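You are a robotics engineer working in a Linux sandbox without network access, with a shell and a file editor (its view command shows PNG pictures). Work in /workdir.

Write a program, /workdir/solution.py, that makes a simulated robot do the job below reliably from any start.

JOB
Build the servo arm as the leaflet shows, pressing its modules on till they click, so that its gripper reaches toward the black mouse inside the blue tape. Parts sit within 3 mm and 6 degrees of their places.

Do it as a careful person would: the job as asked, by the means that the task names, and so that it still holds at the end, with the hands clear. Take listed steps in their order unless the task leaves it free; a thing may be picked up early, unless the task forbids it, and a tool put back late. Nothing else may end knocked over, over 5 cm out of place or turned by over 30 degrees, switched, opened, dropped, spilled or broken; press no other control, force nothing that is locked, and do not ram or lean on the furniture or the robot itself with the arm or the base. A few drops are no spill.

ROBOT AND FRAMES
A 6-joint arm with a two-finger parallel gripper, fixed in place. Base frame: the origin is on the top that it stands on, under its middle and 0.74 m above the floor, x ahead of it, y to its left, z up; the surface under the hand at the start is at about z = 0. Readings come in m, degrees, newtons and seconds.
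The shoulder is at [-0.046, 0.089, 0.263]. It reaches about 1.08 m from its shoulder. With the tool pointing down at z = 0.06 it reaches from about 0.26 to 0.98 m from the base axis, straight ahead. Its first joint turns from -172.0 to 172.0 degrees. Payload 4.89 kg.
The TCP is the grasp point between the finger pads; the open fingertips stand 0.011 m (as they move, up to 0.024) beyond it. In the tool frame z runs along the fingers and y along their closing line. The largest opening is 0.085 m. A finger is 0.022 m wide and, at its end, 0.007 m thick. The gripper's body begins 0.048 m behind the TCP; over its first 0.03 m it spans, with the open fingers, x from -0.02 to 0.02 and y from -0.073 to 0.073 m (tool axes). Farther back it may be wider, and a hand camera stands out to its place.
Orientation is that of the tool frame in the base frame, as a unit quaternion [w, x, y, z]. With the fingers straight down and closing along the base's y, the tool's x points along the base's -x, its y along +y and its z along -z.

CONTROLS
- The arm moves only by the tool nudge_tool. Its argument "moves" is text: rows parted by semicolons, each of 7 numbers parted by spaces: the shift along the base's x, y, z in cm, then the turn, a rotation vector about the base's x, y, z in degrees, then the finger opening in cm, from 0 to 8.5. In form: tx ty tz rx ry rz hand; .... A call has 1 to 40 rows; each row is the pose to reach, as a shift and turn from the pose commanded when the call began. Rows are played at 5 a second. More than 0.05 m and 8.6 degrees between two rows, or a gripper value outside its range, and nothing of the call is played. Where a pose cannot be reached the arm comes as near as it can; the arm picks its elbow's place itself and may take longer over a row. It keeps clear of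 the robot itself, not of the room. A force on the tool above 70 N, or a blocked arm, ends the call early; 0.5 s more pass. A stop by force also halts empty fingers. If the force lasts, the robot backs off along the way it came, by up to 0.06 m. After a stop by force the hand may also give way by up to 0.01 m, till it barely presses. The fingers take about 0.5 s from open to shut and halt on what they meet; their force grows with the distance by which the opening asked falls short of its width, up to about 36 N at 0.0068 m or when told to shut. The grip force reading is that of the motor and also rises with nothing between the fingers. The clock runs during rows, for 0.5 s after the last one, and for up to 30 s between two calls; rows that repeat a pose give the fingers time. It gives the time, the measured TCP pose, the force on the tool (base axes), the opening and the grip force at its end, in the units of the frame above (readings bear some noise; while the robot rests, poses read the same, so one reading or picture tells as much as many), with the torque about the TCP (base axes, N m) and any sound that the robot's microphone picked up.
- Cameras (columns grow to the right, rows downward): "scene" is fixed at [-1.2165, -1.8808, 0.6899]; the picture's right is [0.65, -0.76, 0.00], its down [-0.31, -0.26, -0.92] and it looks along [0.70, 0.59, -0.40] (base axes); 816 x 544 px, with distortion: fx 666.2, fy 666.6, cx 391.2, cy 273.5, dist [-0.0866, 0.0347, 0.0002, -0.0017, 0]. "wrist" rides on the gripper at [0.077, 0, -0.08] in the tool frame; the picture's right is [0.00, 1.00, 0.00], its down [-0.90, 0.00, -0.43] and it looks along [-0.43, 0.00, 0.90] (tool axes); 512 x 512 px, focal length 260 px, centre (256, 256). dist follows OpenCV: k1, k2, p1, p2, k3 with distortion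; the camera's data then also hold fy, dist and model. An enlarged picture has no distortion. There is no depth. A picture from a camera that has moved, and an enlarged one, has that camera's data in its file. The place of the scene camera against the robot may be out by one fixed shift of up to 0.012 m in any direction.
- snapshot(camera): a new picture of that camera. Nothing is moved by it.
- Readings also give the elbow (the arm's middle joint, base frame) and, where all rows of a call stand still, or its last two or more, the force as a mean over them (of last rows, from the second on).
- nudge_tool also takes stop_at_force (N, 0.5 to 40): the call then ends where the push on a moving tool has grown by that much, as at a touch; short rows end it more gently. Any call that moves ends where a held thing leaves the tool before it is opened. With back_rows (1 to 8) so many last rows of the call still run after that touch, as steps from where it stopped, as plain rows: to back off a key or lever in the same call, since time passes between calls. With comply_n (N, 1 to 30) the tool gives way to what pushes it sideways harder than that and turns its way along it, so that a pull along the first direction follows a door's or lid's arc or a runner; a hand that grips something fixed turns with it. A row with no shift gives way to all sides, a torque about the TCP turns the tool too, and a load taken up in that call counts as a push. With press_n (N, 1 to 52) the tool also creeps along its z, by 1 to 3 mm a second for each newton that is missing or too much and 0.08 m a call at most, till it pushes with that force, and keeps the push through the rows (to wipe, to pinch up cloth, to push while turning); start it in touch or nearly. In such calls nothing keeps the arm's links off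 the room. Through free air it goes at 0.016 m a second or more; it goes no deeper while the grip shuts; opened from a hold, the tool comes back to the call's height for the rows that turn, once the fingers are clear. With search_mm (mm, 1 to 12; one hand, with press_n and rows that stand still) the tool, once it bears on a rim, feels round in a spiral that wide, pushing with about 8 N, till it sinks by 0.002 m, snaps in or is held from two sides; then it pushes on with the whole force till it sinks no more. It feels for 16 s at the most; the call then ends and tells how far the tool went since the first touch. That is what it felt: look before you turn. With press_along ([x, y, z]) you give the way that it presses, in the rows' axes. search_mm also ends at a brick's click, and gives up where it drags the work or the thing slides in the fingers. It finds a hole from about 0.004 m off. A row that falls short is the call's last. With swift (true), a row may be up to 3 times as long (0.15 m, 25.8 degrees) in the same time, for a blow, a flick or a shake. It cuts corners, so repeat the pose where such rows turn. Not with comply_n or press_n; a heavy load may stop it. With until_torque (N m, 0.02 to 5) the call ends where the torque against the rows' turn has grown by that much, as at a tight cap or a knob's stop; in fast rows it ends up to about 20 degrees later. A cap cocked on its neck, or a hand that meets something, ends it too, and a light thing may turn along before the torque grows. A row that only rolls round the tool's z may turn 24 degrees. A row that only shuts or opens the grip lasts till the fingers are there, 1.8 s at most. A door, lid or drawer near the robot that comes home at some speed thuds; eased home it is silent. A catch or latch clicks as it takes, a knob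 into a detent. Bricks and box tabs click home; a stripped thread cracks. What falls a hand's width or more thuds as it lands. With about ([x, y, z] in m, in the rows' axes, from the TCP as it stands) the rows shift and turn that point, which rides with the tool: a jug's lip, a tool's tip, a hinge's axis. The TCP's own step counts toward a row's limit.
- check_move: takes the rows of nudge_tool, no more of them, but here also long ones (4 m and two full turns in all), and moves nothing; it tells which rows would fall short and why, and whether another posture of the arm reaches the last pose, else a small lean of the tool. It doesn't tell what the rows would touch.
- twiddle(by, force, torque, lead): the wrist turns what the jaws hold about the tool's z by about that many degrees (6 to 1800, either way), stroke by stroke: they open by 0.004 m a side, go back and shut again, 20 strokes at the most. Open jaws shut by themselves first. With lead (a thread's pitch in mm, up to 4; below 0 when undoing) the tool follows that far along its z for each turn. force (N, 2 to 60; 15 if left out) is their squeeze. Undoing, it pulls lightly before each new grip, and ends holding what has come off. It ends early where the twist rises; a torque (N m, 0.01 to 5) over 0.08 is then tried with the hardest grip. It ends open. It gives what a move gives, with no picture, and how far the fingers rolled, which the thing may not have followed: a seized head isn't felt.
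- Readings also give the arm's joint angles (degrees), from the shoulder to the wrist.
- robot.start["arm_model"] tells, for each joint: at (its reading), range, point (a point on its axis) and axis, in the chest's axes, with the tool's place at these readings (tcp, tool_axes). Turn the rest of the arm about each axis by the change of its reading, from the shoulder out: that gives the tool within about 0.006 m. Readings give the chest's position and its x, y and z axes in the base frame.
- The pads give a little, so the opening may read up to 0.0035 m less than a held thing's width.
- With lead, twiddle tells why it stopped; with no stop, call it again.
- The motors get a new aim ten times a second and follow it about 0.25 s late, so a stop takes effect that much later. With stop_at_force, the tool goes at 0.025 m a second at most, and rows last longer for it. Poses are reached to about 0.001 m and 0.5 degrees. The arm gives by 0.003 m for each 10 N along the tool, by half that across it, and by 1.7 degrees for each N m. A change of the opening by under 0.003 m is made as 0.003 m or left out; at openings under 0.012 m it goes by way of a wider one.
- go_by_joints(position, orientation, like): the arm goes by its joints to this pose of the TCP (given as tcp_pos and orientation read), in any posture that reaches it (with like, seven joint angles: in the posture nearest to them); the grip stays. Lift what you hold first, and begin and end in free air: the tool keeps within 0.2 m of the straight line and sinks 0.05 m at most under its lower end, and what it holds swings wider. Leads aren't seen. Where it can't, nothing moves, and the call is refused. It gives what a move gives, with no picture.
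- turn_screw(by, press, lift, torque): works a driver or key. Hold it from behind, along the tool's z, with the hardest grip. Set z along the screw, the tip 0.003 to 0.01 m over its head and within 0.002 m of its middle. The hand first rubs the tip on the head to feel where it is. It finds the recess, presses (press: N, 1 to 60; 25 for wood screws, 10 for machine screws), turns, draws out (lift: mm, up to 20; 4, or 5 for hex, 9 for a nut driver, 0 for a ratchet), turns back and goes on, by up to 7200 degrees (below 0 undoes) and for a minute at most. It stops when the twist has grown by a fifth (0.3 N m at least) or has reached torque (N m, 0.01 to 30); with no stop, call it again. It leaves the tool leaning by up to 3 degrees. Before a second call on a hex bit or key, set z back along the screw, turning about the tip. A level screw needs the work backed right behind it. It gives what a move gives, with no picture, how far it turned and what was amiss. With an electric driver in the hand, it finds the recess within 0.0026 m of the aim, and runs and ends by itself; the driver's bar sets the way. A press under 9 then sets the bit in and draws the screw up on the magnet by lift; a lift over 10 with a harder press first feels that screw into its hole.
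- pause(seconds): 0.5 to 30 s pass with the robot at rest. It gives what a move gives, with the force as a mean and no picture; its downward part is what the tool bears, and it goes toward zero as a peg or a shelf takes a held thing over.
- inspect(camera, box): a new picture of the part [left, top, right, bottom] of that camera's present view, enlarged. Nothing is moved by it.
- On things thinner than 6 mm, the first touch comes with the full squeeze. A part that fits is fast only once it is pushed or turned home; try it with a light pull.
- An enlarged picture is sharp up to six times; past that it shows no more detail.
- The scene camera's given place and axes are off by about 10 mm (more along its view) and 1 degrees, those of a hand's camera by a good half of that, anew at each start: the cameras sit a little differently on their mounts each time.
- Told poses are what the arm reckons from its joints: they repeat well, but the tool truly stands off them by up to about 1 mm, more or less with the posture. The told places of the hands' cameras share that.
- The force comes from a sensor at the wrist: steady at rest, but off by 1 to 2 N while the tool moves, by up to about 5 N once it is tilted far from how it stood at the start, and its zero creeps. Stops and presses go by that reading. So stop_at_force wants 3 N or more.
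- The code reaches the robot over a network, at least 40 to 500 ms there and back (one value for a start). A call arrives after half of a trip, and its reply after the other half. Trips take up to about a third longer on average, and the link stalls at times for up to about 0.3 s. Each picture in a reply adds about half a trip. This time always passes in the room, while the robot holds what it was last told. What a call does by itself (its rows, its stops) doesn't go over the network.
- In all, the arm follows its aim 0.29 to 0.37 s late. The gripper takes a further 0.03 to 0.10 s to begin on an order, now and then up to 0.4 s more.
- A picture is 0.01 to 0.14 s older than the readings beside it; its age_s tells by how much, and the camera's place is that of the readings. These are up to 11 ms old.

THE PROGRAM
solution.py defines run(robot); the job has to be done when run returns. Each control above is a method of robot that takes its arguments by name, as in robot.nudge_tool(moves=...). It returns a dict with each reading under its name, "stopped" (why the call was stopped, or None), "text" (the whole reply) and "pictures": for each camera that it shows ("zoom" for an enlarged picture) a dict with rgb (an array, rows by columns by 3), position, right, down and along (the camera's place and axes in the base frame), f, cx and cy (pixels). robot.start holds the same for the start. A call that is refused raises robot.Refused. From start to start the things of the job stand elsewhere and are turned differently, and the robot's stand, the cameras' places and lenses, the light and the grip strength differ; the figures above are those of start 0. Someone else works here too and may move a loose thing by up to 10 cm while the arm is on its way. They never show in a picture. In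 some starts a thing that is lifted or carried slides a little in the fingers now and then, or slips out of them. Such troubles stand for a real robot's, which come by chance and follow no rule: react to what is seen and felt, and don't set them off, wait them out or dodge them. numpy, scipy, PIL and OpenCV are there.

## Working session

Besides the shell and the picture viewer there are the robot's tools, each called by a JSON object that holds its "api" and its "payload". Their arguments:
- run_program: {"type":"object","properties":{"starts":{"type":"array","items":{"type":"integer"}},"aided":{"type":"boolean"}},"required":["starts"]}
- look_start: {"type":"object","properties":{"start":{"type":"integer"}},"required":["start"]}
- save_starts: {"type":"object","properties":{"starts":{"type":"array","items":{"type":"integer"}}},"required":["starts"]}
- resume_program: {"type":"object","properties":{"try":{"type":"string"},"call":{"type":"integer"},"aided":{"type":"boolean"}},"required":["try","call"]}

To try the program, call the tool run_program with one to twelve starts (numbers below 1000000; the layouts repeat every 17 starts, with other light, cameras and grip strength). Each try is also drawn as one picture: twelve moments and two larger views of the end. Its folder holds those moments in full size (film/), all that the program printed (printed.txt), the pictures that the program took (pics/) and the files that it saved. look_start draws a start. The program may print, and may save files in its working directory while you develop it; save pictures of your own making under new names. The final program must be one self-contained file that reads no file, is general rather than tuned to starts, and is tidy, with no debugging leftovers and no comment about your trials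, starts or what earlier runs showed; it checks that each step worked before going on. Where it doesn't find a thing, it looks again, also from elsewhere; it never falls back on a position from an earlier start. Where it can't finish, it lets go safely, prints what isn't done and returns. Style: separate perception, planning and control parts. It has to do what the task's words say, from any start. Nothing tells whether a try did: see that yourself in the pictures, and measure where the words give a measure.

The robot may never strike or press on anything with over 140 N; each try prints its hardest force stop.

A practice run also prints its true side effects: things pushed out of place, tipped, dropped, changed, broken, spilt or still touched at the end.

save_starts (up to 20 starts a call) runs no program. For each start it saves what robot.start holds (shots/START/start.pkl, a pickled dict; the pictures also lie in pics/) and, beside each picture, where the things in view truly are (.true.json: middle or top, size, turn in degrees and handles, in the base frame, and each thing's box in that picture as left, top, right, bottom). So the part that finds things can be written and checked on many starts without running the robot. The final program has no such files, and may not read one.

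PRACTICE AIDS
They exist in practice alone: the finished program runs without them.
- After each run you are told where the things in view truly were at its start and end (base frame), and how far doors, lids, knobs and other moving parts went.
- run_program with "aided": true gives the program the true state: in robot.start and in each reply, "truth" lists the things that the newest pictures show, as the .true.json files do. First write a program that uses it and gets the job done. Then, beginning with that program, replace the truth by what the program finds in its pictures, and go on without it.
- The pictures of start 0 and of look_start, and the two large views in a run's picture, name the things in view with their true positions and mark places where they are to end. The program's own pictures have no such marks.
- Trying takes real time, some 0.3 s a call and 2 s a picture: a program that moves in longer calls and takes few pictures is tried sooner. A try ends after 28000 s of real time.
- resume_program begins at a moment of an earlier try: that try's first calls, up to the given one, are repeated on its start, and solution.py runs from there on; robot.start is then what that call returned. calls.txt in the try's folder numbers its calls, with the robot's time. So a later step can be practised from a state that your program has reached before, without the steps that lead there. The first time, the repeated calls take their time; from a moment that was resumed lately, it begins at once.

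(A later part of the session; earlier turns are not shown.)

```bash
cd /workdir && cat src/10_geometry.py src/20_kit.py
```

```text
"""Builds the servo arm kit on its base board, in the order of its leaflet.

Lengths are in mm and angles in degrees; poses are 4 x 4 matrices in the robot's base frame.
The file has five parts: geometry, the kit's description, perception, planning and control.
"""
import functools
import itertools
import re
from dataclasses import dataclass, field, replace

import cv2
import numpy as np
from scipy import fft, ndimage
from scipy.spatial import ConvexHull, KDTree
from scipy.spatial.transform import Rotation


# ======================================================================================
# Geometry
# ======================================================================================

def score(option):
    """The number that leads a tuple, to sort options by."""
    return option[0]


def turn(vector):
    """Rotation matrix of a rotation vector."""
    return cv2.Rodrigues(np.radians(np.asarray(vector, float)))[0]


def turn_of(matrix):
    """Rotation vector of a rotation matrix, or of a pose."""
    return Rotation.from_matrix(matrix[:3, :3]).as_rotvec(degrees=True)


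def pose(place=(0, 0, 0), rotation=None, yaw=0.0):
    result = np.eye(4)
    result[:3, :3] = turn((0, 0, yaw)) if rotation is None else rotation
    result[:3, 3] = place
    return result


def small_pose(six):
    """Pose from a shift and a rotation vector."""
    return pose(six[:3], turn(six[3:]))


def inverse(frame):
    return pose(-frame[:3, :3].T @ frame[:3, 3], frame[:3, :3].T)


def apply(frame, points):
    return np.asarray(points, float) @ frame[:3, :3].T + frame[:3, 3]


def shifted(frame, shift):
    return pose(frame[:3, 3] + shift, frame[:3, :3])


def yaw_of(frame):
    return np.degrees(np.arctan2(frame[1, 0], frame[0, 0]))


def heading(angle):
    return np.array([np.cos(np.radians(angle)), np.sin(np.radians(angle)), 0.0])


def wrap(angle, period=360.0):
    return (angle + period / 2) % period - period / 2


def unit(vector):
    vector = np.asarray(vector, float)
    return vector / (np.linalg.norm(vector, axis=-1, keepdims=True) + 1e-12)


def difference(first, second):
    """Distance and angle between two poses."""
    step = inverse(first) @ second
    return np.linalg.norm(step[:3, 3]), np.linalg.norm(turn_of(step))


class Solid:
    """A convex piece of one material: the hull of some points."""

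    def __init__(self, material, points):
        points = np.asarray(points, float)
        hull = ConvexHull(points)
        _, first, face = np.unique(np.round(hull.equations, 5) + 0.0, axis=0,
                                   return_index=True, return_inverse=True)
        self.material = material
        self.points = points[hull.vertices]
        self.planes = hull.equations[first]
        self.low, self.high = points.min(0), points.max(0)
        ends, sides = [], []
        for index, (corners, neighbours) in enumerate(zip(hull.simplices, hull.neighbors)):
            for k, other in enumerate(neighbours):
                if other > index and face[other] != face[index]:
                    ends.append(points[np.delete(corners, k)])
                    sides.append((face[index], face[other]))
        self.edges, self.sides = np.array(ends), np.array(sides)

    def depth(self, origin, rays):
        """How far each ray goes till it meets the solid; infinite where it misses."""
        slope = rays @ self.planes[:, :3].T
        slope[np.abs(slope) < 1e-9] = 1e-9
        reach = -(self.planes[:, :3] @ origin + self.planes[:, 3]) / slope
        enter = np.where(slope < 0, reach, -np.inf).max(1)
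        leave = np.where(slope > 0, reach, np.inf).min(1)
        return np.where((enter < leave) & (enter > 0), enter, np.inf)

    def gap(self, points):
        """Distance of points from the solid, never too large; below zero inside it."""
        outside = np.maximum(self.low - points, points - self.high)
        to_box = np.linalg.norm(np.maximum(outside, 0), axis=1) + np.minimum(outside.max(1), 0)
        return np.maximum(to_box, (points @ self.planes[:, :3].T + self.planes[:, 3]).max(1))


def span(extent):
    """A pair of bounds; a single number is a width about zero."""
    return (-extent / 2, extent / 2) if np.isscalar(extent) else extent


def box(material, x, y, z, bevel=0.0):
    """A block, with all its edges cut back by the bevel."""
    bounds = np.array([span(x), span(y), span(z)], float)
    points = []
    for axis in range(3 if bevel else 1):
        cut = bounds + np.where(np.arange(3) == axis, 0, bevel)[:, None] * [1, -1]
        points += itertools.product(*cut)
    return Solid(material, points)


def peg(x, y, wide, long, foot, height=9.0):
    """A white peg with a chamfered top."""
    rings = ((0, foot), (0, foot + height - 1.2), (1.2, foot + height))
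    return Solid('white', [(x + i * (wide / 2 - cut), y + j * (long / 2 - cut), z)
                           for cut, z in rings for i in (-1, 1) for j in (-1, 1)])


def round_solid(material, centre, profile, axis=2, sides=32):
    """A turned piece; the profile lists (radius, place along the axis)."""
    angles = np.arange(sides) * 2 * np.pi / sides
    order = {0: [2, 0, 1], 1: [0, 2, 1], 2: [0, 1, 2]}[axis]
    points = [(centre[0] + radius * np.cos(a), centre[1] + radius * np.sin(a), along)
              for radius, along in profile for a in angles]
    return Solid(material, np.array(points)[:, order])


def cylinder(material, centre, radius, along, axis=2, sides=32):
    return round_solid(material, centre, [(radius, end) for end in span(along)], axis, sides)


class Shape:
    """A rigid thing made of solids. The words on its top are (text, span in x, span in y)."""

    def __init__(self, *solids, words=()):
        self.solids, self.words = solids, words
        self.points = np.concatenate([solid.points for solid in solids])
        self.low, self.high = self.points.min(0), self.points.max(0)
        self.middle = (self.low + self.high) / 2
        self.radius = np.linalg.norm(self.points - self.middle, axis=1).max()
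        self.corners = self.points[ConvexHull(self.points).vertices]
        self.bounds = np.array([(solid.low, solid.high) for solid in solids])

    def back_to_front(self, eye):
        """The solids' numbers, in an order in which none hides a later one from an eye."""
        low, high = self.bounds[:, None, 0], self.bounds[:, None, 1]
        apart = high <= self.bounds[:, 0] + 0.05
        hides = (apart & (eye < high)).any(2) | (apart.transpose(1, 0, 2) & (eye > low)).any(2)
        hides = hides & ~hides.T
        left, order = list(range(len(self.solids))), []
        while left:
            order.append(left.pop(int(hides[np.ix_(left, left)].sum(1).argmin())))
        return order

    def cast(self, origin, rays):
        """Depth and number of the first solid on each ray; the number is -1 on a miss."""
        depths = np.array([solid.depth(origin, rays) for solid in self.solids])
        nearest = depths.min(0)
        return nearest, np.where(np.isfinite(nearest), depths.argmin(0), -1)

    def gap(self, points):
        return np.min([solid.gap(points) for solid in self.solids], axis=0)


@functools.cache
def surface(shape):
    """Points spread over a shape's surface."""
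    spacing = float(np.clip(shape.radius / 16, 3.5, 14))
    clouds = []
    for solid in shape.solids:
        for first, second in solid.edges:
            clouds.append(np.linspace(first, second, 2 + int(np.linalg.norm(second - first) / spacing)))
        lines = [np.linspace(a, b, 2 + int((b - a) / spacing)) for a, b in zip(solid.low, solid.high)]
        grid = np.stack(np.meshgrid(*lines), -1).reshape(-1, 3)
        gaps = solid.gap(grid)
        clouds.append(grid[(gaps < 0.01) & (gaps > -0.9 * spacing)])
    cloud = np.concatenate(clouds)
    return cloud[np.unique(np.round(cloud / (spacing / 2)), axis=0, return_index=True)[1]]


@functools.cache
def rests(shape, period=360.0):
    """The poses in which a shape can lie on a table, with its middle over the origin; upright comes first."""
    volumes = [ConvexHull(solid.points).volume for solid in shape.solids]
    arms = shape.corners - np.average([solid.points.mean(0) for solid in shape.solids], axis=0, weights=volumes)
    spins = [turn((0, 0, angle)) for angle in np.arange(0, 360, period)]
    downs, found = [], []
    for down in [np.array([0, 0, -1.0])] + sorted(ConvexHull(arms).equations[:, :3], key=lambda way: (arms @ way).max()):
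        lay = Rotation.align_vectors([(0, 0, -1)], [down])[0].as_matrix()
        tipped = [(arms @ (turn(12 * heading(angle)) @ lay)[2]).min() for angle in range(0, 360, 30)]
        steady = max(tipped) < (arms @ lay[2]).min() + 0.15
        if not downs or (steady and all(other @ spin @ down < 0.9 for other in downs for spin in spins)):
            downs.append(down)
            found.append(pose((*-(lay @ shape.middle)[:2], -(shape.corners @ lay[2]).min()), lay))
    return found


def foot(shape, place):
    """The point under a shape's middle, at the height of its lowest corner."""
    return np.r_[apply(place, shape.middle)[:2], apply(place, shape.corners)[:, 2].min()]


# ======================================================================================
# The kit, the things round it and the robot's hand
# ======================================================================================

@dataclass(frozen=True)
class Pinch:
    """A place where a part can be held, in the part's own frame."""
    closing: tuple          # the line along which the fingers close
    point: tuple            # midway between the two faces that they meet
    width: float
    depth: float            # how far the fingertips reach past the point
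    seats: bool = True      # whether the part may be pressed home in this hold


@dataclass(frozen=True)
class Part:
    """A loose part. Its frame lies in its underside, with the axes of the board when built in."""
    shape: Shape
    seat: tuple             # where its frame goes, in the board's frame
    mate: tuple             # the middle of its socket or plug, in its own frame; it is pressed over this
    travel: float           # how far it slides on from the first touch till it is home
    period: float           # the least turn after which it looks and fits the same
    pinches: tuple
    clicks: bool = True
    keyed_unseen: bool = False


X, Y, Z = (1, 0, 0), (0, 1, 0), (0, 0, 1)
DECK = 13.7                 # the board's top over the table
FOOT = DECK + 2.3           # the floor of the tray and of the base servo's pocket
COLUMN = (75.0, 35.0)       # the axis of the arm on the board


def all_round(height, width, depth):
    return tuple(Pinch(tuple(heading(a)), (0, 0, height), width, depth) for a in range(0, 180, 15))


def joint_servo(body, label):
    return Shape(box('black', 30, 32, (0, 12.5)), box(body, (-9, 29.8), 33.6, (12.5, 32.3), 0.6),
                 box(label, (12.3, 28.2), 26, (32.3, 32.4)), box('metal', 22, 41.5, (35, 38)),
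                 box('metal', 16, (18.3, 20.7), (14, 35)), box('metal', 16, (-20.7, -18.3), (14, 35)),
                 peg(0, 0, 12, 18, 38, 10))


def gripper_jaw(side):
    bend = [(x, side * (y + t), z) for x in (-8, 8) for t in (0, 2.5) for y, z in ((14, 66), (25, 36))]
    return (box('metal', 16, sorted((14 * side, 16.5 * side)), (66, 96)), Solid('metal', bend),
            box('metal', 16, sorted((25 * side, 27.5 * side)), (16, 36)),
            box('tan', 17.5, sorted((23.5 * side, 28.5 * side)), (0, 16)))


def mouse_shape():
    stations = [(-46, 6, 8), (-44, 13, 11), (-39, 19.5, 16), (-31, 23.3, 21.5), (-21, 24.7, 26.5),
                (-6, 24.3, 30.7), (7, 25.3, 32), (19, 26, 31), (30, 23.8, 27.3), (38, 19, 21.5),
                (44, 11.5, 13), (46, 5, 8)]
    angles = np.radians([0, 25, 50, 72])
    rings = [[(x, side * half * np.cos(a), z) for side in (-1, 1) for a, z in
              [(0, 0)] + [(a, high * (0.4 + 0.61 * np.sin(a))) for a in angles]]
             for x, half, high in stations]
    return Shape(Solid('gloss', np.concatenate(rings[:6])), Solid('gloss', np.concatenate(rings[5:])),
                 cylinder('wheel', (-28, 20.5), 7, 6, axis=1, sides=12))


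JOINT_PINCHES = (Pinch(Y, (0, 0, 31), 41.5, 5), Pinch(Y, (21, 0, 23), 33.6, 7, False),
                 Pinch(X, (0, 0, 43), 12, 4, False), Pinch(X, (0, 0, 6), 30, 4, False),
                 Pinch(Z, (0, 0, 24), 48, 6, False))

PARTS = {
    'battery': Part(
        Shape(box('blue', 49.5, 33.5, (0, 25.5), 1.2),
              words=(('Pagorin', (-16.2, 16.2), (-0.7, 7.6)), ('6 V', (-6.5, 6.6), (-8.7, -2.3)))),
        (-5, -48, FOOT), (0, 0, 0), 10, 180,
        (Pinch(Y, (0, 0, 19), 34, 6), Pinch(X, (0, 0, 19), 50, 6), Pinch(Z, (0, 0, 13), 26, 6, False)),
        clicks=False),
    'mouse': Part(
        mouse_shape(), (-85, 35, DECK), (0, 0, 0), 0, 360, (Pinch(Y, (4, 0, 12), 51, 8),), clicks=False),
    'stop button': Part(
        Shape(cylinder('yellow', (0, 0), 14.9, (0, 14.5)), cylinder('black', (0, 0), 8, (14.5, 19), sides=12),
              round_solid('red', (0, 0), [(13, 19), (13, 23.2), (9, 25.2), (3, 26.3)])),
        (-85, -48, DECK + 3), (0, 0, 0), 10, 15, all_round(9, 30, 6)[:1], keyed_unseen=True),
    'controller': Part(
        Shape(box('black', 60, 46, (0, 12)), box('green', 59.4, 45.4, (12, 13)),
              box('blue', (15, 27), (2, 19), (13, 23)), box('black', (-8, 4), 12, (13, 14.7)),
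              cylinder('black', (20, -12), 4, (13, 23), sides=12), box('metal', (-30, -21), (-16, -8), (13, 17)),
              *[box('black', (x - 3.7, x + 3.7), (13, 20.5), (13, 16.5)) for x in (-22, -12, -2, 8)]),
        (78, -48, DECK + 3), (-2, 0, 0), 10, 360,
        (Pinch(Y, (0, 0, 8), 46, 5.5), Pinch(X, (0, 0, 8), 60, 5.5), Pinch(Z, (-4, 0, 7.5), 15, 4, False))),
    'base servo': Part(
        Shape(box('black', 39.6, 19.6, (0, 36), 0.6), box('black', (-26.6, -19.8), 18, (24.5, 27)),
              box('black', (19.8, 26.6), 18, (24.5, 27)), cylinder('black', (10, 0), 7.5, (36, 38), sides=16),
              peg(10, 0, 8, 8, 38, 9.5), box('red', (-16, -2), 14.6, (36, 36.1)),
              box('red', 26, (-9.9, -9.8), (27.5, 35))),
        (COLUMN[0] - 10, COLUMN[1], FOOT), (-6, 0, 0), 21.5, 360,
        (Pinch(Y, (0, 0, 31), 20, 4.5), Pinch(X, (0, 0, 32), 40, 3), Pinch(Z, (-8, 0, 18), 36, 6, False))),
    'turntable': Part(
        Shape(cylinder('black', (0, 0), 28, (0, 13)), peg(0, 0, 12, 18, 13, 10)),
        (*COLUMN, FOOT + 38), (0, 0, 0), 9.5, 180,
        all_round(7, 56, 5) + (Pinch(X, (0, 0, 18), 12, 4, False), Pinch(Y, (0, 0, 18), 18, 4, False),
                               Pinch(Z, (0, 0, 11.5), 23, 4, False))),
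    'shoulder servo': Part(joint_servo('black', 'red'), (*COLUMN, FOOT + 51), (0, 0, 0), 10, 360, JOINT_PINCHES),
    'upper arm link': Part(
        Shape(box('black', 26, 32, (0, 13)), box('black', 24, (13, 16), (13, 60)),
              box('black', 24, (-16, -13), (13, 60)), box('black', 26, 32, (60, 68)), peg(0, 0, 12, 18, 68, 10),
              cylinder('metal', (0, 37), 2.5, 26, axis=1, sides=12)),
        (*COLUMN, FOOT + 89), (0, 0, 0), 10, 180,
        (Pinch(Y, (0, 0, 52), 32, 9), Pinch(X, (0, 0, 62), 26, 10))),
    'elbow servo': Part(joint_servo('blue', 'black'), (*COLUMN, FOOT + 157), (0, 0, 0), 10, 360, JOINT_PINCHES),
    'forearm': Part(
        Shape(box('black', (-83, -59.2), 27.8, (0, 15)), peg(-71, 0, 12, 18, 15, 10),
              cylinder('metal', (0, 7.5), 6, (-59.2, 25.2), axis=0, sides=16),
              box('black', (25.2, 83), 27.8, (0, 15)), peg(69, 0, 12, 12, 15, 10)),
        (COLUMN[0] - 39, COLUMN[1], FOOT + 195), (39, 0, 0), 10, 360,
        (Pinch(Y, (39, 0, 8), 28, 5.5), Pinch(Y, (8, 0, 7.5), 12, 5, False), Pinch(Y, (70, 0, 8), 28, 5.5, False),
         Pinch(Y, (-71, 0, 8), 28, 5.5, False), Pinch(Z, (39, 0, 7.5), 15, 6, False))),
    'counterweight': Part(
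        Shape(box('shaded steel', 28, 28, (0, 15.6)), box('steel', 28, 28, (15.6, 15.7)),
              words=(('90', (-7.9, 0.8), (-2, 3.5)), ('g', (3.8, 7.9), (-3.7, 2.3)))),
        (COLUMN[0] + 30, COLUMN[1], FOOT + 210), (0, 0, 0), 10, 90,
        (Pinch(Y, (0, 0, 9), 28, 6.5), Pinch(Z, (0, 0, 8), 16, 6, False))),
    'wrist servo': Part(
        Shape(box('black', (13, 37), 27.8, (43, 56)), box('black', (-11, 13), 27.8, (48, 56)),
              peg(3, 0, 8, 8, 56, 9.5), box('black', 19.8, 33.8, (4.5, 47), 0.6),
              box('metal', (-37, 9), 23.6, (0, 4)), peg(-25, 0, 12, 18, 4, 10)),
        (-60, COLUMN[1], FOOT + 167), (25, 0, 43), 10, 360,
        (Pinch(Y, (25, 0, 50), 28, 5), Pinch(Y, (0, 0, 36), 34, 8, False), Pinch(X, (0, 0, 28), 20, 8, False))),
    'gripper': Part(
        Shape(box('black', 22, 28, (85, 98)), box('blue', 12.3, 23, (98, 119), 0.6), *gripper_jaw(1), *gripper_jaw(-1)),
        (-85, COLUMN[1], FOOT + 86), (0, 0, 85), 10, 180,
        (Pinch(Y, (0, 0, 111), 23, 7.5), Pinch(Y, (0, 0, 91), 33, 6, False), Pinch(X, (0, 0, 92), 22, 6, False))),
    'camera': Part(
        Shape(box('white', (-6, 12), 24, (0, 25.7)), cylinder('black', (0, 17.3), 6.7, (-12, -6), axis=0, sides=16)),
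        (-60.8, COLUMN[1], FOOT + 223), (3, 0, 0), 9.5, 360,
        (Pinch(Y, (3, 0, 14), 24, 8), Pinch(Z, (3, 0, 13), 26, 6, False), Pinch(X, (0, 0, 17), 24, 6, False))),
}

BOARD = Shape(
    box('wood', 280, 170, (DECK - 12, DECK), 0.5), cylinder('black', COLUMN, 42, (DECK, DECK + 23.3)),
    *[box('tape', x, y, (DECK, DECK + 0.1)) for x, y in (((-138, -32), (-4, 4)), ((-138, -32), (66, 74)),
                                                         ((-138, -130), (4, 66)), ((-40, -32), (4, 66)))],
    box('black', (-98.9, -71.1), (-61.9, -34.1), (DECK, DECK + 2.5)), peg(-85, -48, 12.2, 12.2, DECK + 2.5, 10.3),
    box('black', (64.1, 91.9), (-61.9, -34.1), (DECK, DECK + 2.5)), peg(78, -48, 12.2, 18.2, DECK + 2.5, 10.3),
    box('black', (-33.5, 23.5), (-68.5, -27.5), (DECK, DECK + 11.8)))

STAND = Shape(box('wood', 60, 40, (0, 8.5)), box('wood', 18, 24.5, (8.5, 87)), cylinder('wood', (0, 0), 5, (87, 93), sides=12))

LEAFLET = Shape(Solid('paper', [(x, y, z) for x in (-210, 210) for y, z in ((-96, 0), (96, 0), (45, 265))]))

DOWNWARD = np.diag([-1.0, 1.0, -1.0])
TOLD_MOUNT = pose((77, 0, -80), turn((0, -25.5, 0)) @ turn((0, 0, 90)))
FULL_OPENING = 85.0


def tip_reach(opening):
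    """How far the fingertips stand beyond the TCP."""
    return float(np.interp(opening, [0, 12, 25, 40, 55, 70, 85.3], [24.0, 24.5, 24.0, 22.5, 19.9, 16.4, 10.9]))


def hand_boxes(opening):
    """The hand as boxes (low corner, high corner) in the tool's frame; the two pads come first."""
    half, tip = opening / 2, tip_reach(opening)
    finger = [(11, half, half + 7.5, tip - 38, tip), (8, half + 7.5, half + 14, tip - 45, tip - 5),
              (20, half + 1, half + 32, tip - 60, tip - 38)]
    boxes = [((-x, min(s * y0, s * y1), z0), (x, max(s * y0, s * y1), z1)) for x, y0, y1, z0, z1 in finger for s in (-1, 1)]
    links = max(68, half + 32)
    boxes += [((-20, -links, -95), (20, links, tip - 60)), ((-57, -40, -160), (40, 40, -70)), ((35, -22, -135), (108, 22, -68))]
    return np.array(boxes, float)
```

```bash
cd /workdir && cat src/30_edges.py src/35_search.py
```

```text
# ======================================================================================
# Perception
# ======================================================================================

# How the materials look, as red, green and blue over those of the table.
COLOURS = {
    'table': (1, 1, 1), 'black': (0.26, 0.26, 0.26), 'gloss': (0.2, 0.2, 0.2), 'wheel': (0.36, 0.36, 0.37),
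    'white': (1.35, 1.32, 1.26), 'metal': (1, 1, 1), 'steel': (0.72, 0.72, 0.72), 'shaded steel': (0.52, 0.52, 0.52), 'blue': (0.45, 0.58, 1.05),
    'red': (1.1, 0.36, 0.32), 'yellow': (0.7, 0.54, 0.22), 'green': (0.42, 0.66, 0.52), 'wood': (1.25, 1.0, 0.65),
    'tape': (0.4, 0.7, 1.1), 'tan': (0.62, 0.57, 0.45), 'paper': (1.2, 1.15, 1.1),
}
SHINY = ('metal', 'steel', 'shaded steel')


class Lens:
    """What is learnt of the wrist camera: where it truly sits on the tool, and how it shows the table."""

    def __init__(self):
        self.mount = TOLD_MOUNT.copy()
        self.table = np.full(3, 128.0)


class View:
    """One picture of the wrist camera, with the tool's pose and opening at that moment."""

    def __init__(self, picture, tool, opening, lens):
        self.rgb = picture['rgb']
        self.focal = picture['f']
        self.centre = np.array([picture['cx'], picture['cy']]) - 0.5
        self.size = np.array(self.rgb.shape[1::-1])
        self.tool, self.opening, self.lens = tool, opening, lens

    @property
    def frame(self):
        return self.tool @ self.lens.mount

    def smooth(self):
        return cv2.GaussianBlur(self.rgb.astype(np.float32), (0, 0), 0.8)

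    def free_of_hand(self):
        """One where the hand does not hide the picture."""
        coarse = np.stack(np.meshgrid(*(np.arange(4.0, side, 8) for side in self.size)), -1)
        free = np.isinf(self.behind_hand(coarse.reshape(-1, 2), grow=3.0)).reshape(coarse.shape[:2])
        return cv2.resize(cv2.erode(free.astype(np.float32), np.ones((3, 3))), tuple(self.size))

    def pixels(self, points):
        seen = apply(inverse(self.frame), points)
        return seen[..., :2] / np.maximum(seen[..., 2:], 1.0) * self.focal + self.centre

    def rays(self, pixels):
        """Rays through pixels, scaled to advance by one along the camera's axis."""
        return np.c_[(pixels - self.centre) / self.focal, np.ones(len(pixels))] @ self.frame[:3, :3].T

    def holds(self, pixels, margin=0):
        return ((pixels > margin) & (pixels < self.size - 1 - margin)).all(-1)

    def sample(self, image, pixels):
        grid = pixels.astype(np.float32)
        return cv2.remap(image, grid[..., 0], grid[..., 1], cv2.INTER_LINEAR, borderMode=cv2.BORDER_REPLICATE)

    def behind_hand(self, pixels, grow=1.0):
        """How far along each pixel's ray the hand begins; infinite where it is not in the way."""
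        rays = self.rays(pixels) @ self.tool[:3, :3]
        rays[np.abs(rays) < 1e-9] = 1e-9
        boxes = hand_boxes(self.opening)[:7] + np.array([-grow, grow])[:, None]
        reach = (boxes[:, :, None] - self.lens.mount[:3, 3]) / rays
        enter, leave = reach.min(1).max(2), reach.max(1).min(2)
        return np.where((enter < leave) & (enter > 0), enter, np.inf).min(0)


@dataclass
class Outline:
    """Points on the edges that a shape should show in a view."""
    points: np.ndarray      # in the base frame
    pixels: np.ndarray
    normals: np.ndarray     # across the edge, in the picture
    change: np.ndarray      # the way the colour changes along the normal; zero if unknown
    scale: float            # pixels per mm
    length: float           # mm of edge per point


def outline(view, shape, place, others=(), spacing=5.0):
    """The visible edges between unlike materials. Others are (shape, pose) that may stand in the way."""
    eye = apply(inverse(place), view.frame[:3, 3])
    scale = view.focal / np.linalg.norm(eye - shape.middle)
    ends, owner, crease = [], [], []
    for number, solid in enumerate(shape.solids):
        facing = (solid.planes[:, :3] @ eye + solid.planes[:, 3] > 0)[solid.sides]
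        square = (solid.planes[solid.sides[:, 0], :3] * solid.planes[solid.sides[:, 1], :3]).sum(1) < 0.1
        inner = facing.all(1) & square & (solid.material == 'white')
        used = inner | (facing[:, 0] != facing[:, 1])
        ends.append(solid.edges[used])
        owner.append(np.full(used.sum(), number))
        crease.append(inner[used])
    ends, owner, crease = np.concatenate(ends), np.concatenate(owner), np.concatenate(crease)
    drawn = view.pixels(apply(place, ends))
    counts = np.minimum(np.linalg.norm(drawn[:, 1] - drawn[:, 0], axis=1) / spacing + 0.7, 200).astype(int)
    edge = np.repeat(np.arange(len(ends)), counts)
    share = (np.arange(len(edge)) - (np.cumsum(counts) - counts)[edge] + 0.5) / counts[edge]
    points = apply(place, ends[edge, 0] + share[:, None] * (ends[edge, 1] - ends[edge, 0]))
    pixels = view.pixels(points)
    inside = view.holds(pixels, 5)
    edge, points, pixels = edge[inside], points[inside], pixels[inside]
    normals = unit(drawn[edge, 1] - drawn[edge, 0])[:, ::-1] * [-1, 1]

    rays = view.rays(np.concatenate([pixels, pixels - 1.2 * normals, pixels + 1.2 * normals]))
    depth, hit = (a.reshape(3, -1) for a in shape.cast(eye, rays @ place[:3, :3]))
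    distance = apply(inverse(view.frame), points)[:, 2]
    names = np.array([solid.material for solid in shape.solids] + ['table'])
    before, after = names[hit[1]], names[hit[2]]
    visible = (depth[0] > distance - 0.4) & ((hit[1] == owner[edge]) | (hit[2] == owner[edge]))
    hand = view.behind_hand(pixels)
    visible &= (hand > distance) & (np.isinf(hand) | (hit[1:] >= 0).all(0))
    for other, there in others:
        start = apply(inverse(there), view.frame[:3, 3])
        far, which = (a.reshape(3, -1) for a in other.cast(start, rays @ there[:3, :3]))
        visible &= far[0] > distance - 1.0
        behind = np.array([solid.material for solid in other.solids] + ['table'])[which]
        before = np.where(far[1] < depth[1], behind[1], before)
        after = np.where(far[2] < depth[2], behind[2], after)
        depth = np.minimum(depth, far)
    change = np.array([np.subtract(COLOURS[b], COLOURS[a]) for a, b in zip(before, after)]).reshape(-1, 3)
    dark = np.isin([before, after], ('black', 'gloss'))
    known = (np.linalg.norm(change, axis=1) > 0.5) & (dark.any(0) | ~np.isin([before, after], SHINY).any(0))
    keep = visible & (((before != after) & ~dark.all(0)) | crease[edge])
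    return Outline(points[keep], pixels[keep], normals[keep], (unit(change) * known[:, None])[keep],
                   scale, spacing / scale)


def find_edges(view, lines, reach):
    """For each point of an outline: how many pixels off the picture's edge lies, and its contrast."""
    reach = max(3, int(reach * lines.scale))
    steps = np.arange(-reach - 2.0, reach + 3.0)
    across = lines.pixels[:, None] + steps[None, :, None] * lines.normals[:, None]
    along = (lines.normals[:, ::-1] * [1, -1])[:, None]
    profile = np.mean([view.sample(view.smooth, across + side * along) for side in (-1.5, 0, 1.5)], axis=0)
    slope = (profile[:, 2:] - profile[:, :-2]) / 2
    slope = np.where(lines.change.any(1)[:, None], (slope * lines.change[:, None]).sum(2), np.linalg.norm(slope, axis=2))
    left, mid, right = slope[:, :-2], slope[:, 1:-1], slope[:, 2:]
    steps = steps[2:-2]
    merit = np.where((mid >= left) & (mid > right), np.sqrt(np.maximum(mid, 0)), 0) * np.exp(-0.7 * (steps / reach) ** 2)
    best = (np.arange(len(merit)), merit.argmax(1))
    fine = 0.5 * (left - right)[best] / np.minimum((left - 2 * mid + right)[best], -1e-6)
    return steps[best[1]] + np.clip(fine, -1, 1), np.where(merit[best] > 0, mid[best], 0)


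def edge_equations(view, lines, reach):
    """Misses in mm, their weights, and the way each point has to move to shrink its miss."""
    if not len(lines.points):
        return np.zeros(0), np.zeros(0), np.zeros((0, 3))
    offset, contrast = find_edges(view, lines, reach)
    seen = apply(inverse(view.frame), lines.points)
    way = np.c_[lines.normals, -(lines.normals * seen[:, :2]).sum(1) / seen[:, 2]]
    weight = np.clip((contrast - 1.5) / 6, 0, 1) * lines.length / 10 / 0.15 ** 2
    return offset * seen[:, 2] / view.focal, weight, way @ view.frame[:3, :3].T


def motion_columns(points, way, about):
    """How the misses answer to a shift along, and a turn about, the axes of a frame."""
    return np.c_[way @ about[:3, :3], np.radians(np.cross(points - about[:3, 3], way) @ about[:3, :3])]


def robust_step(matrix, miss, weight, sigmas, so_far, reach):
    """Least squares step that pays little heed to outliers and keeps near the first guess."""
    prior = np.asarray(sigmas, float) ** -2
    step = np.zeros(len(prior))
    for tolerance in np.geomspace(reach, max(reach / 4, 0.25), 6):
        trust = weight / (1 + ((miss - matrix @ step) / tolerance) ** 2) ** 2
        step = np.linalg.solve(matrix.T @ (matrix * trust[:, None]) + np.diag(prior),
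                               matrix.T @ (trust * miss) - prior * so_far)
    return step


@dataclass
class Sighting:
    """A fitted pose, and for each view the share of the outline that the picture bears out."""
    place: np.ndarray
    support: np.ndarray


ON_TABLE = (20, 20, 0.25, 0.05, 0.05, 20)
POSE_NOISE = 0.25


def fit_pose(shape, place, views, sigmas=ON_TABLE, reaches=(4, 2.5, 1.5, 1, 0.8), others=(), axes=None):
    """Moves a shape till its edges meet those in the views.

    The sigmas say how freely it may shift along and turn about the given axes (else the base's).
    """
    sigmas = np.r_[sigmas, np.full(3 * len(views), POSE_NOISE if len(views) > 1 else 1e-3)]
    total = np.zeros(len(sigmas))
    for reach in reaches:
        about = pose(apply(place, shape.middle), np.eye(3) if axes is None else axes)
        rows, misses, weights = [], [], []
        for k, view in enumerate(views):
            own = slice(6 + 3 * k, 9 + 3 * k)
            lines = outline(view, shape, shifted(place, total[own]), others)
            miss, weight, way = edge_equations(view, lines, reach)
            block = np.zeros((len(miss), len(sigmas)))
            block[:, :6], block[:, own] = motion_columns(lines.points, way, about), way
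            rows.append(block), misses.append(miss), weights.append(weight)
        step = robust_step(np.concatenate(rows), np.concatenate(misses), np.concatenate(weights), sigmas, total, reach)
        total += step
        place = about @ small_pose(step[:6]) @ inverse(about) @ place
    return Sighting(place, np.array([support(view, shape, shifted(place, total[6 + 3 * k:9 + 3 * k]), others)
                                     for k, view in enumerate(views)]))


def support(view, shape, place, others=()):
    """The share of a shape's outline that a view bears out; not a number if little of it shows."""
    lines = outline(view, shape, place, others)
    if len(lines.points) < 12:
        return np.nan
    offset, contrast = find_edges(view, lines, 1.5)
    return float(np.mean((np.abs(offset) < max(0.6 * lines.scale, 0.9)) & (contrast > 2.0)))


def calibrate(lens, views, board):
    """Finds the camera's place on the tool and the board's pose from views of the board."""
    sigmas = np.r_[30, 30, 3, 0.1, 0.1, 10, 10, 10, 10, 1, 1, 1, np.full(3 * len(views), POSE_NOISE)]
    total = np.zeros(len(sigmas))
    for reach in (7, 5, 4, 3, 2, 1.5, 1, 1):
        rows, misses, weights = [], [], []
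        for k, view in enumerate(views):
            own = slice(12 + 3 * k, 15 + 3 * k)
            lines = outline(view, BOARD, shifted(board, total[own]), spacing=7)
            miss, weight, way = edge_equations(view, lines, reach)
            block = np.zeros((len(miss), len(sigmas)))
            block[:, :6] = motion_columns(lines.points, way, board)
            block[:, 6:12], block[:, own] = -motion_columns(lines.points, way, view.frame), way
            rows.append(block), misses.append(miss), weights.append(weight * 0.2)
        step = robust_step(np.concatenate(rows), np.concatenate(misses), np.concatenate(weights), sigmas, total, reach)
        total += step
        board = board @ small_pose(step[:6])
        lens.mount = lens.mount @ small_pose(step[6:12])
    return Sighting(board, np.array([support(view, BOARD, shifted(board, total[12 + 3 * k:15 + 3 * k]))
                                     for k, view in enumerate(views)]))


def guess_mount(lens, views, boards):
    """Roughly places the camera so that the board's poses, found view by view, come to agree."""
    middles = np.array([board[:3, 3] for board in boards])
    rows = [np.c_[view.frame[:3, :3], -np.eye(3)] for view in views]
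    matrix = np.r_[np.concatenate(rows), np.diag([0.05, 0.05, 0.05, 0, 0, 1])]
    wanted = np.r_[-middles.ravel(), np.zeros(6)]
    answer = np.linalg.lstsq(matrix, wanted, rcond=None)[0]
    lens.mount = lens.mount @ pose(answer[:3])
    return pose(answer[3:], yaw=yaw_of(np.sum(boards, axis=0)))


FAINT_EDGE, CLEAR_EDGE = 0.018, 0.07


def ramp(values, zero, one):
    return np.clip((values - zero) / (one - zero), 0, 1)


def table_colour(views):
    """The commonest grey in some views."""
    colours = np.concatenate([view.smooth[::4, ::4].reshape(-1, 3) for view in views])
    light = colours.mean(1)
    grey = (np.ptp(colours, axis=1) < 0.25 * light) & (light > 0.45 * np.percentile(light, 90))
    return np.median(colours[grey], axis=0)


@dataclass
class Grid:
    """Square cells on a plane: the frame of its first cell, the cells' size, and their numbers in x and y."""
    frame: np.ndarray
    cell: float
    size: tuple

    @classmethod
    def about(cls, frame, half, cell):
        counts = np.ceil(np.broadcast_to(half, 2) / cell).astype(int)
        return cls(frame @ pose((*(-counts * cell), 0)), cell, tuple(2 * counts + 1))

    def points(self, columns, rows):
        return apply(self.frame, np.stack([columns * self.cell, rows * self.cell, np.zeros(np.shape(rows))], -1))

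    def all_points(self):
        return self.points(*np.meshgrid(*map(np.arange, self.size)))

    def cells(self, points, eye=None):
        """Where points fall on the grid: straight down, or along the rays from an eye."""
        local = apply(inverse(self.frame), points)
        if eye is not None:
            eye = apply(inverse(self.frame), eye)
            local = eye + (local - eye) * eye[2] / np.maximum(eye[2] - local[..., 2:], 5.0)
        return local[..., :2] / self.cell

    def raised(self, height):
        return Grid(self.frame @ pose((0, 0, height)), self.cell, self.size)

    def gather(self, view, image):
        """A view's image laid on the grid."""
        camera = np.array([[view.focal, 0, view.centre[0]], [0, view.focal, view.centre[1]], [0, 0, 1]])
        matrix = camera @ (inverse(view.frame) @ self.frame)[:3, [0, 1, 3]] * [self.cell, self.cell, 1]
        laid = cv2.warpPerspective(image, matrix, self.size, flags=cv2.INTER_LINEAR | cv2.WARP_INVERSE_MAP)
        laid[matrix[2, 0] * np.arange(self.size[0]) + matrix[2, 1] * np.arange(self.size[1])[:, None] + matrix[2, 2] < 20] = 0
        return laid


def tints(ratios):
    """Darkness and two axes of hue, from colours over the table's; all are zero on the table."""
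    red, green, blue = cv2.split(ratios)
    light = np.maximum(np.maximum(red, green), blue)
    warm, verdant = (red - blue) / (light + 0.15), (1.15 * green - 0.58 * (red + blue)) / (light + 0.15)
    strength = cv2.magnitude(warm, verdant)
    gain = ramp(strength, 0.1, 0.35) / (strength + 1e-6)
    return [ramp(light, 0.56, 0.34), warm * gain, verdant * gain]


def edge_channels(ratios):
    """The edges' strength times the cosine and sine of twice their direction."""
    roots = np.sqrt(ratios)
    along_x, along_y = (cv2.Sobel(roots, cv2.CV_32F, *way, scale=0.125) for way in ((1, 0), (0, 1)))
    xx, yy, xy = (cv2.transform(a * b, np.full((1, 3), 1 / 3))
                  for a, b in ((along_x, along_x), (along_y, along_y), (along_x, along_y)))
    gain = 1.3 * ramp(np.sqrt(xx + yy), FAINT_EDGE, CLEAR_EDGE) / (xx + yy + 1e-9)
    return [cv2.GaussianBlur(channel * gain, (0, 0), 0.9) for channel in (xx - yy, 2 * xy)]


def features(ratios):
    return np.array(tints(ratios) + edge_channels(ratios))


def features_on(grid, view):
    """A view's features on a grid, and where they hold."""
    blur = 0.4 * grid.cell * view.focal / np.linalg.norm(view.frame[:3, 3] - grid.points(*np.divide(grid.size, 2)))
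    ratios = grid.gather(view, cv2.GaussianBlur(view.smooth, (0, 0), max(blur, 0.3)) / view.lens.table.astype(np.float32))
    valid = cv2.erode((grid.gather(view, view.free_of_hand) > 0.9).astype(np.float32), np.ones((5, 5)))
    return features(ratios) * valid, valid


def paint(sheets, grid, eye):
    """Draws lists of (shape, pose) on a grid as an eye sees them, one below the other: colours and cover."""
    width, height = grid.size
    canvas = np.zeros((len(sheets), 2 * height, 2 * width, 4), np.uint8)
    canvas[..., :3] = 128
    for sheet, things in zip(canvas, sheets):
        for shape, place in things:
            cuts = np.cumsum([len(solid.points) for solid in shape.solids])
            outlines = np.split((grid.cells(apply(place, shape.points), eye) * 32 + 8).astype(np.int32), cuts)
            for number in shape.back_to_front(apply(inverse(place), eye)):
                material = shape.solids[number].material
                colour = [128.0 * value for value in COLOURS[material]] + [40 if material == 'metal' else 128]
                cv2.fillConvexPoly(sheet, cv2.convexHull(outlines[number]), colour, shift=4)
    strip = cv2.resize(canvas.reshape(-1, 2 * width, 4), None, fx=0.5, fy=0.5, interpolation=cv2.INTER_AREA)
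    strip = strip.astype(np.float32) / 128
    return cv2.GaussianBlur(strip[..., :3], (0, 0), 0.5), strip[..., 3]


def templates(shape, places, grid, eye):
    """The features that a shape should show in each place, and the cells' weights: the shape and a rim round it."""
    colours, cover = paint([[(shape, place)] for place in places], grid, eye)
    weight = np.where((cover > 0.3) & (cover < 0.33), cover, cv2.dilate(np.sign(cover), np.ones((5, 5))))
    return features(colours).reshape(5, len(places), -1, grid.size[0]), weight.reshape(len(places), -1, grid.size[0])


def unexplained(seen, things, grid, eye):
    """Features without those that some known things account for."""
    colours, cover = paint([sorted(things, key=lambda thing: apply(thing[1], thing[0].middle)[2])], grid, eye)
    expected = features(colours)
    alike = np.min([np.linalg.norm(seen[:3] - np.roll(expected[:3], way, (1, 2)), axis=0)
                    for way in itertools.product((-1, 0, 1), repeat=2)], axis=0) < 0.5
    covered = cv2.dilate(cover, np.ones((3, 3))) > 0
    edged = cv2.dilate(cv2.magnitude(*expected[3:]), np.ones((3, 3))) > 0.3
    return np.concatenate([seen[:3] * ~(alike & covered), seen[3:] * ~edged])


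def match(views, shape, attitudes, spot, reach, others=(), cell=2.0):
    """Tries a shape in each attitude all round a spot: the best (likeness, pose) for each attitude."""
    plane = pose(np.add(spot, (0, 0, 10)))
    places = [shifted(attitude, spot) for attitude in attitudes]
    corners = np.concatenate([apply(place, shape.corners) for place in places])
    steps = int(reach / cell)
    shared, total = np.zeros((2, len(places), 2 * steps + 1, 2 * steps + 1), np.float32)
    for view in views:
        eye = view.frame[:3, 3]
        extent = Grid(plane, cell, (1, 1)).cells(corners, eye).clip(-150, 150)
        low, high = np.floor(extent.min(0)) - 4, np.ceil(extent.max(0)) + 5
        small = Grid(plane @ pose((*low * cell, 0)), cell, tuple((high - low).astype(int)))
        large = Grid(small.frame @ pose((-steps * cell, -steps * cell, 0)), cell,
                     tuple(fft.next_fast_len(int(side) + 2 * steps, real=True) for side in small.size))
        seen, valid = features_on(large, view)
        if others:
            seen = unexplained(seen, others, large, eye)
        wanted, weight = templates(shape, places, small, eye)
        image = fft.rfft2(np.concatenate([seen, [(seen ** 2).sum(0), 0.3 + 0.7 * valid]]))
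        pattern = fft.rfft2(np.concatenate([wanted * weight, [weight, (wanted ** 2).sum(0) * weight]]), valid.shape)
        products = image[:, None] * pattern.conj()
        sums = fft.irfft2(np.array([products[:5].sum(0), products[5:].sum(0)]), valid.shape)
        shared += sums[0, :, :2 * steps + 1, :2 * steps + 1]
        total += sums[1, :, :2 * steps + 1, :2 * steps + 1]
    found = []
    for scores, place in zip(2 * shared / (total + 1e-3), places):
        row, column = np.unravel_index(scores.argmax(), scores.shape)
        found.append((float(scores[row, column]), shifted(place, ((column - steps) * cell, (row - steps) * cell, 0))))
    return found


def all_yaws(rest, period=360.0, step=15.0):
    return [pose(yaw=yaw) @ rest for yaw in np.arange(0, period, step)]


def read_words(shape, period, place, views):
    """Turns a standing shape so that its words read best: (how well they do, pose)."""
    grid = Grid.about(pose((0, 0, shape.high[2])), shape.high[:2] - 1, 0.4)
    sheet = np.zeros(grid.size[::-1], np.float32)
    for text, xs, ys in shape.words:
        ink = cv2.putText(np.zeros((120, 60 * len(text)), np.uint8), text, (10, 80), cv2.FONT_HERSHEY_SIMPLEX, 2, 255, 7)
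        left, top, width, height = cv2.boundingRect(ink)
        (x0, y0), (x1, y1) = np.round(grid.cells(np.c_[xs, ys, (0, 0)])).astype(int)
        sheet[y0:y1, x0:x1] = cv2.resize(ink[top:top + height, left:left + width][::-1], (x1 - x0, y1 - y0),
                                         interpolation=cv2.INTER_AREA)
    sheet = cv2.GaussianBlur(sheet, (0, 0), 2.0)[8:-8, 8:-8]
    options = []
    for turned in (place @ pose(yaw=spin) for spin in np.arange(0, 360, period)):
        laid = [Grid(turned @ grid.frame, grid.cell, grid.size).gather(view, view.smooth[..., 0])[2:-2, 2:-2] for view in views]
        laid = [cv2.GaussianBlur(image - cv2.GaussianBlur(image, (0, 0), 12), (0, 0), 1.2) for image in laid]
        options.append((np.mean([np.abs(cv2.matchTemplate(image, sheet, cv2.TM_CCOEFF_NORMED)).max() for image in laid]), turned))
    return max(options, key=score)


def polish(shape, period, place, views, others=(), reach=8.0):
    """Fits a resting shape near a pose and judges the result: (merit, pose)."""
    if not views:
        return 0.0, place
    spot = foot(shape, place)
    all_round = period < 90 and place[2, 2] > 0.9
    turns, sigmas = ((0,), ON_TABLE[:5] + (0.001,)) if all_round else (np.arange(-9, 10, 3), ON_TABLE)
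    near = match(views, shape, [pose(yaw=yaw) @ shifted(place, -spot) for yaw in turns], spot, reach, others)
    fitted = fit_pose(shape, max(near, key=score)[1], views, sigmas, (3.5, 2.5, 1.5, 1, 0.8), others)
    alike = match(views, shape, [shifted(fitted.place, -spot)], spot, 0, others, 1.5)[0][0]
    merit = 0.6 * alike + 0.4 * np.nan_to_num(fitted.support, nan=0.3).mean()
    if shape.words and place[2, 2] > 0.9:
        legible, turned = read_words(shape, period, fitted.place, views)
        return max(merit, 0.4 * merit + 0.7 * legible), turned
    return merit, fitted.place


def examine(part, place, views, others):
    """Fits a part near where it is thought to be, also turned end for end: (merit, pose)."""
    merit, fitted = polish(part.shape, part.period, place, views, others, 14.0)
    if part.period > 180 or place[2, 2] < 0.9:
        spot = foot(part.shape, fitted)
        other = polish(part.shape, part.period, pose(spot, yaw=180) @ shifted(fitted, -spot), views, others)
        if other[0] > merit + 0.02:
            return other
    return merit, fitted


def find_board(view, spot):
    """The board's rough pose from one wide view, or None."""
    likeness, place = max(match([view], BOARD, all_yaws(rests(BOARD)[0], step=7.5), spot, 480, cell=5.0), key=score)
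    return fit_board(place, view).place if likeness > 0.6 else None


def fit_board(place, view):
    return fit_pose(BOARD, place, [view], (20, 20, 20, 0.1, 0.1, 5), (18, 14, 10, 7, 5, 3, 2))


def fit_mate(assembly, board, point, view, others):
    """Fits the board's pose to the pieces on it that lie near a point, given in its frame."""
    near = [solid for solid in assembly.solids if solid.gap(np.array([point]))[0] < 55]
    far = [solid for solid in assembly.solids if solid not in near]
    others = others + [(Shape(*far), board)] if far else others
    return fit_pose(Shape(*near), board, [view], (1, 1, 0.15, 0.02, 0.02, 0.1), (2, 1.5, 1, 0.8), others)


def refit_board(assembly, board, views):
    """Finds the board with all that is built on it near its last pose."""
    attitudes = [pose(yaw=yaw_of(board) + yaw) for yaw in np.arange(-30, 31, 3)]
    rough = max(match(views, assembly, attitudes, board[:3, 3], 140, cell=4.0), key=score)[1]
    return fit_pose(assembly, rough, views, (20, 20, 0.1, 0.01, 0.01, 5), (8, 5, 3, 2, 1.5, 1, 0.8))


def fit_hold(shape, hold, view, others, wide=False):
    """Fits a held part: it can slide and turn only in the plane of the pads."""
    sigmas, reaches = ((8, 0.15, 8, 0.1, 12, 0.15), (7, 5, 3, 2, 1.5, 1, 0.8)) if wide else \
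        ((3, 0.15, 2, 0.1, 4, 0.15), (2, 1.5, 1, 0.8))
    found = fit_pose(shape, view.tool @ hold, [view], sigmas, reaches, others, view.tool[:3, :3])
    return Sighting(inverse(view.tool) @ found.place, np.nan_to_num(found.support))


def slide_in_hand(shape, before, view, others):
    """How a held part has moved in the tool's frame since an earlier sighting; None if the view does not tell."""
    best = fit_hold(shape, before.place, view, others)
    if best.support < 0.85 * before.support:
        centre = pose(apply(before.place, shape.middle))
        starts = [centre @ small_pose((x, 0, z, 0, tilt, 0)) @ inverse(centre) @ before.place
                  for x, z, tilt in itertools.product((0, -6, 6), (0, 7), (0, -10, 10))]
        best = max([best] + [fit_hold(shape, start, view, others, True) for start in starts], key=lambda fit: fit.support[0])
    if best.support < 0.6 * before.support:
        return None
    drawn = [view.pixels(apply(view.tool @ fit.place, shape.corners)) for fit in (before, best)]
    moved = np.linalg.norm(drawn[1] - drawn[0], axis=1).mean() * np.linalg.norm(view.lens.mount[:3, 3]) / view.focal
    return best.place @ inverse(before.place) if moved > 0.45 else np.eye(4)
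```

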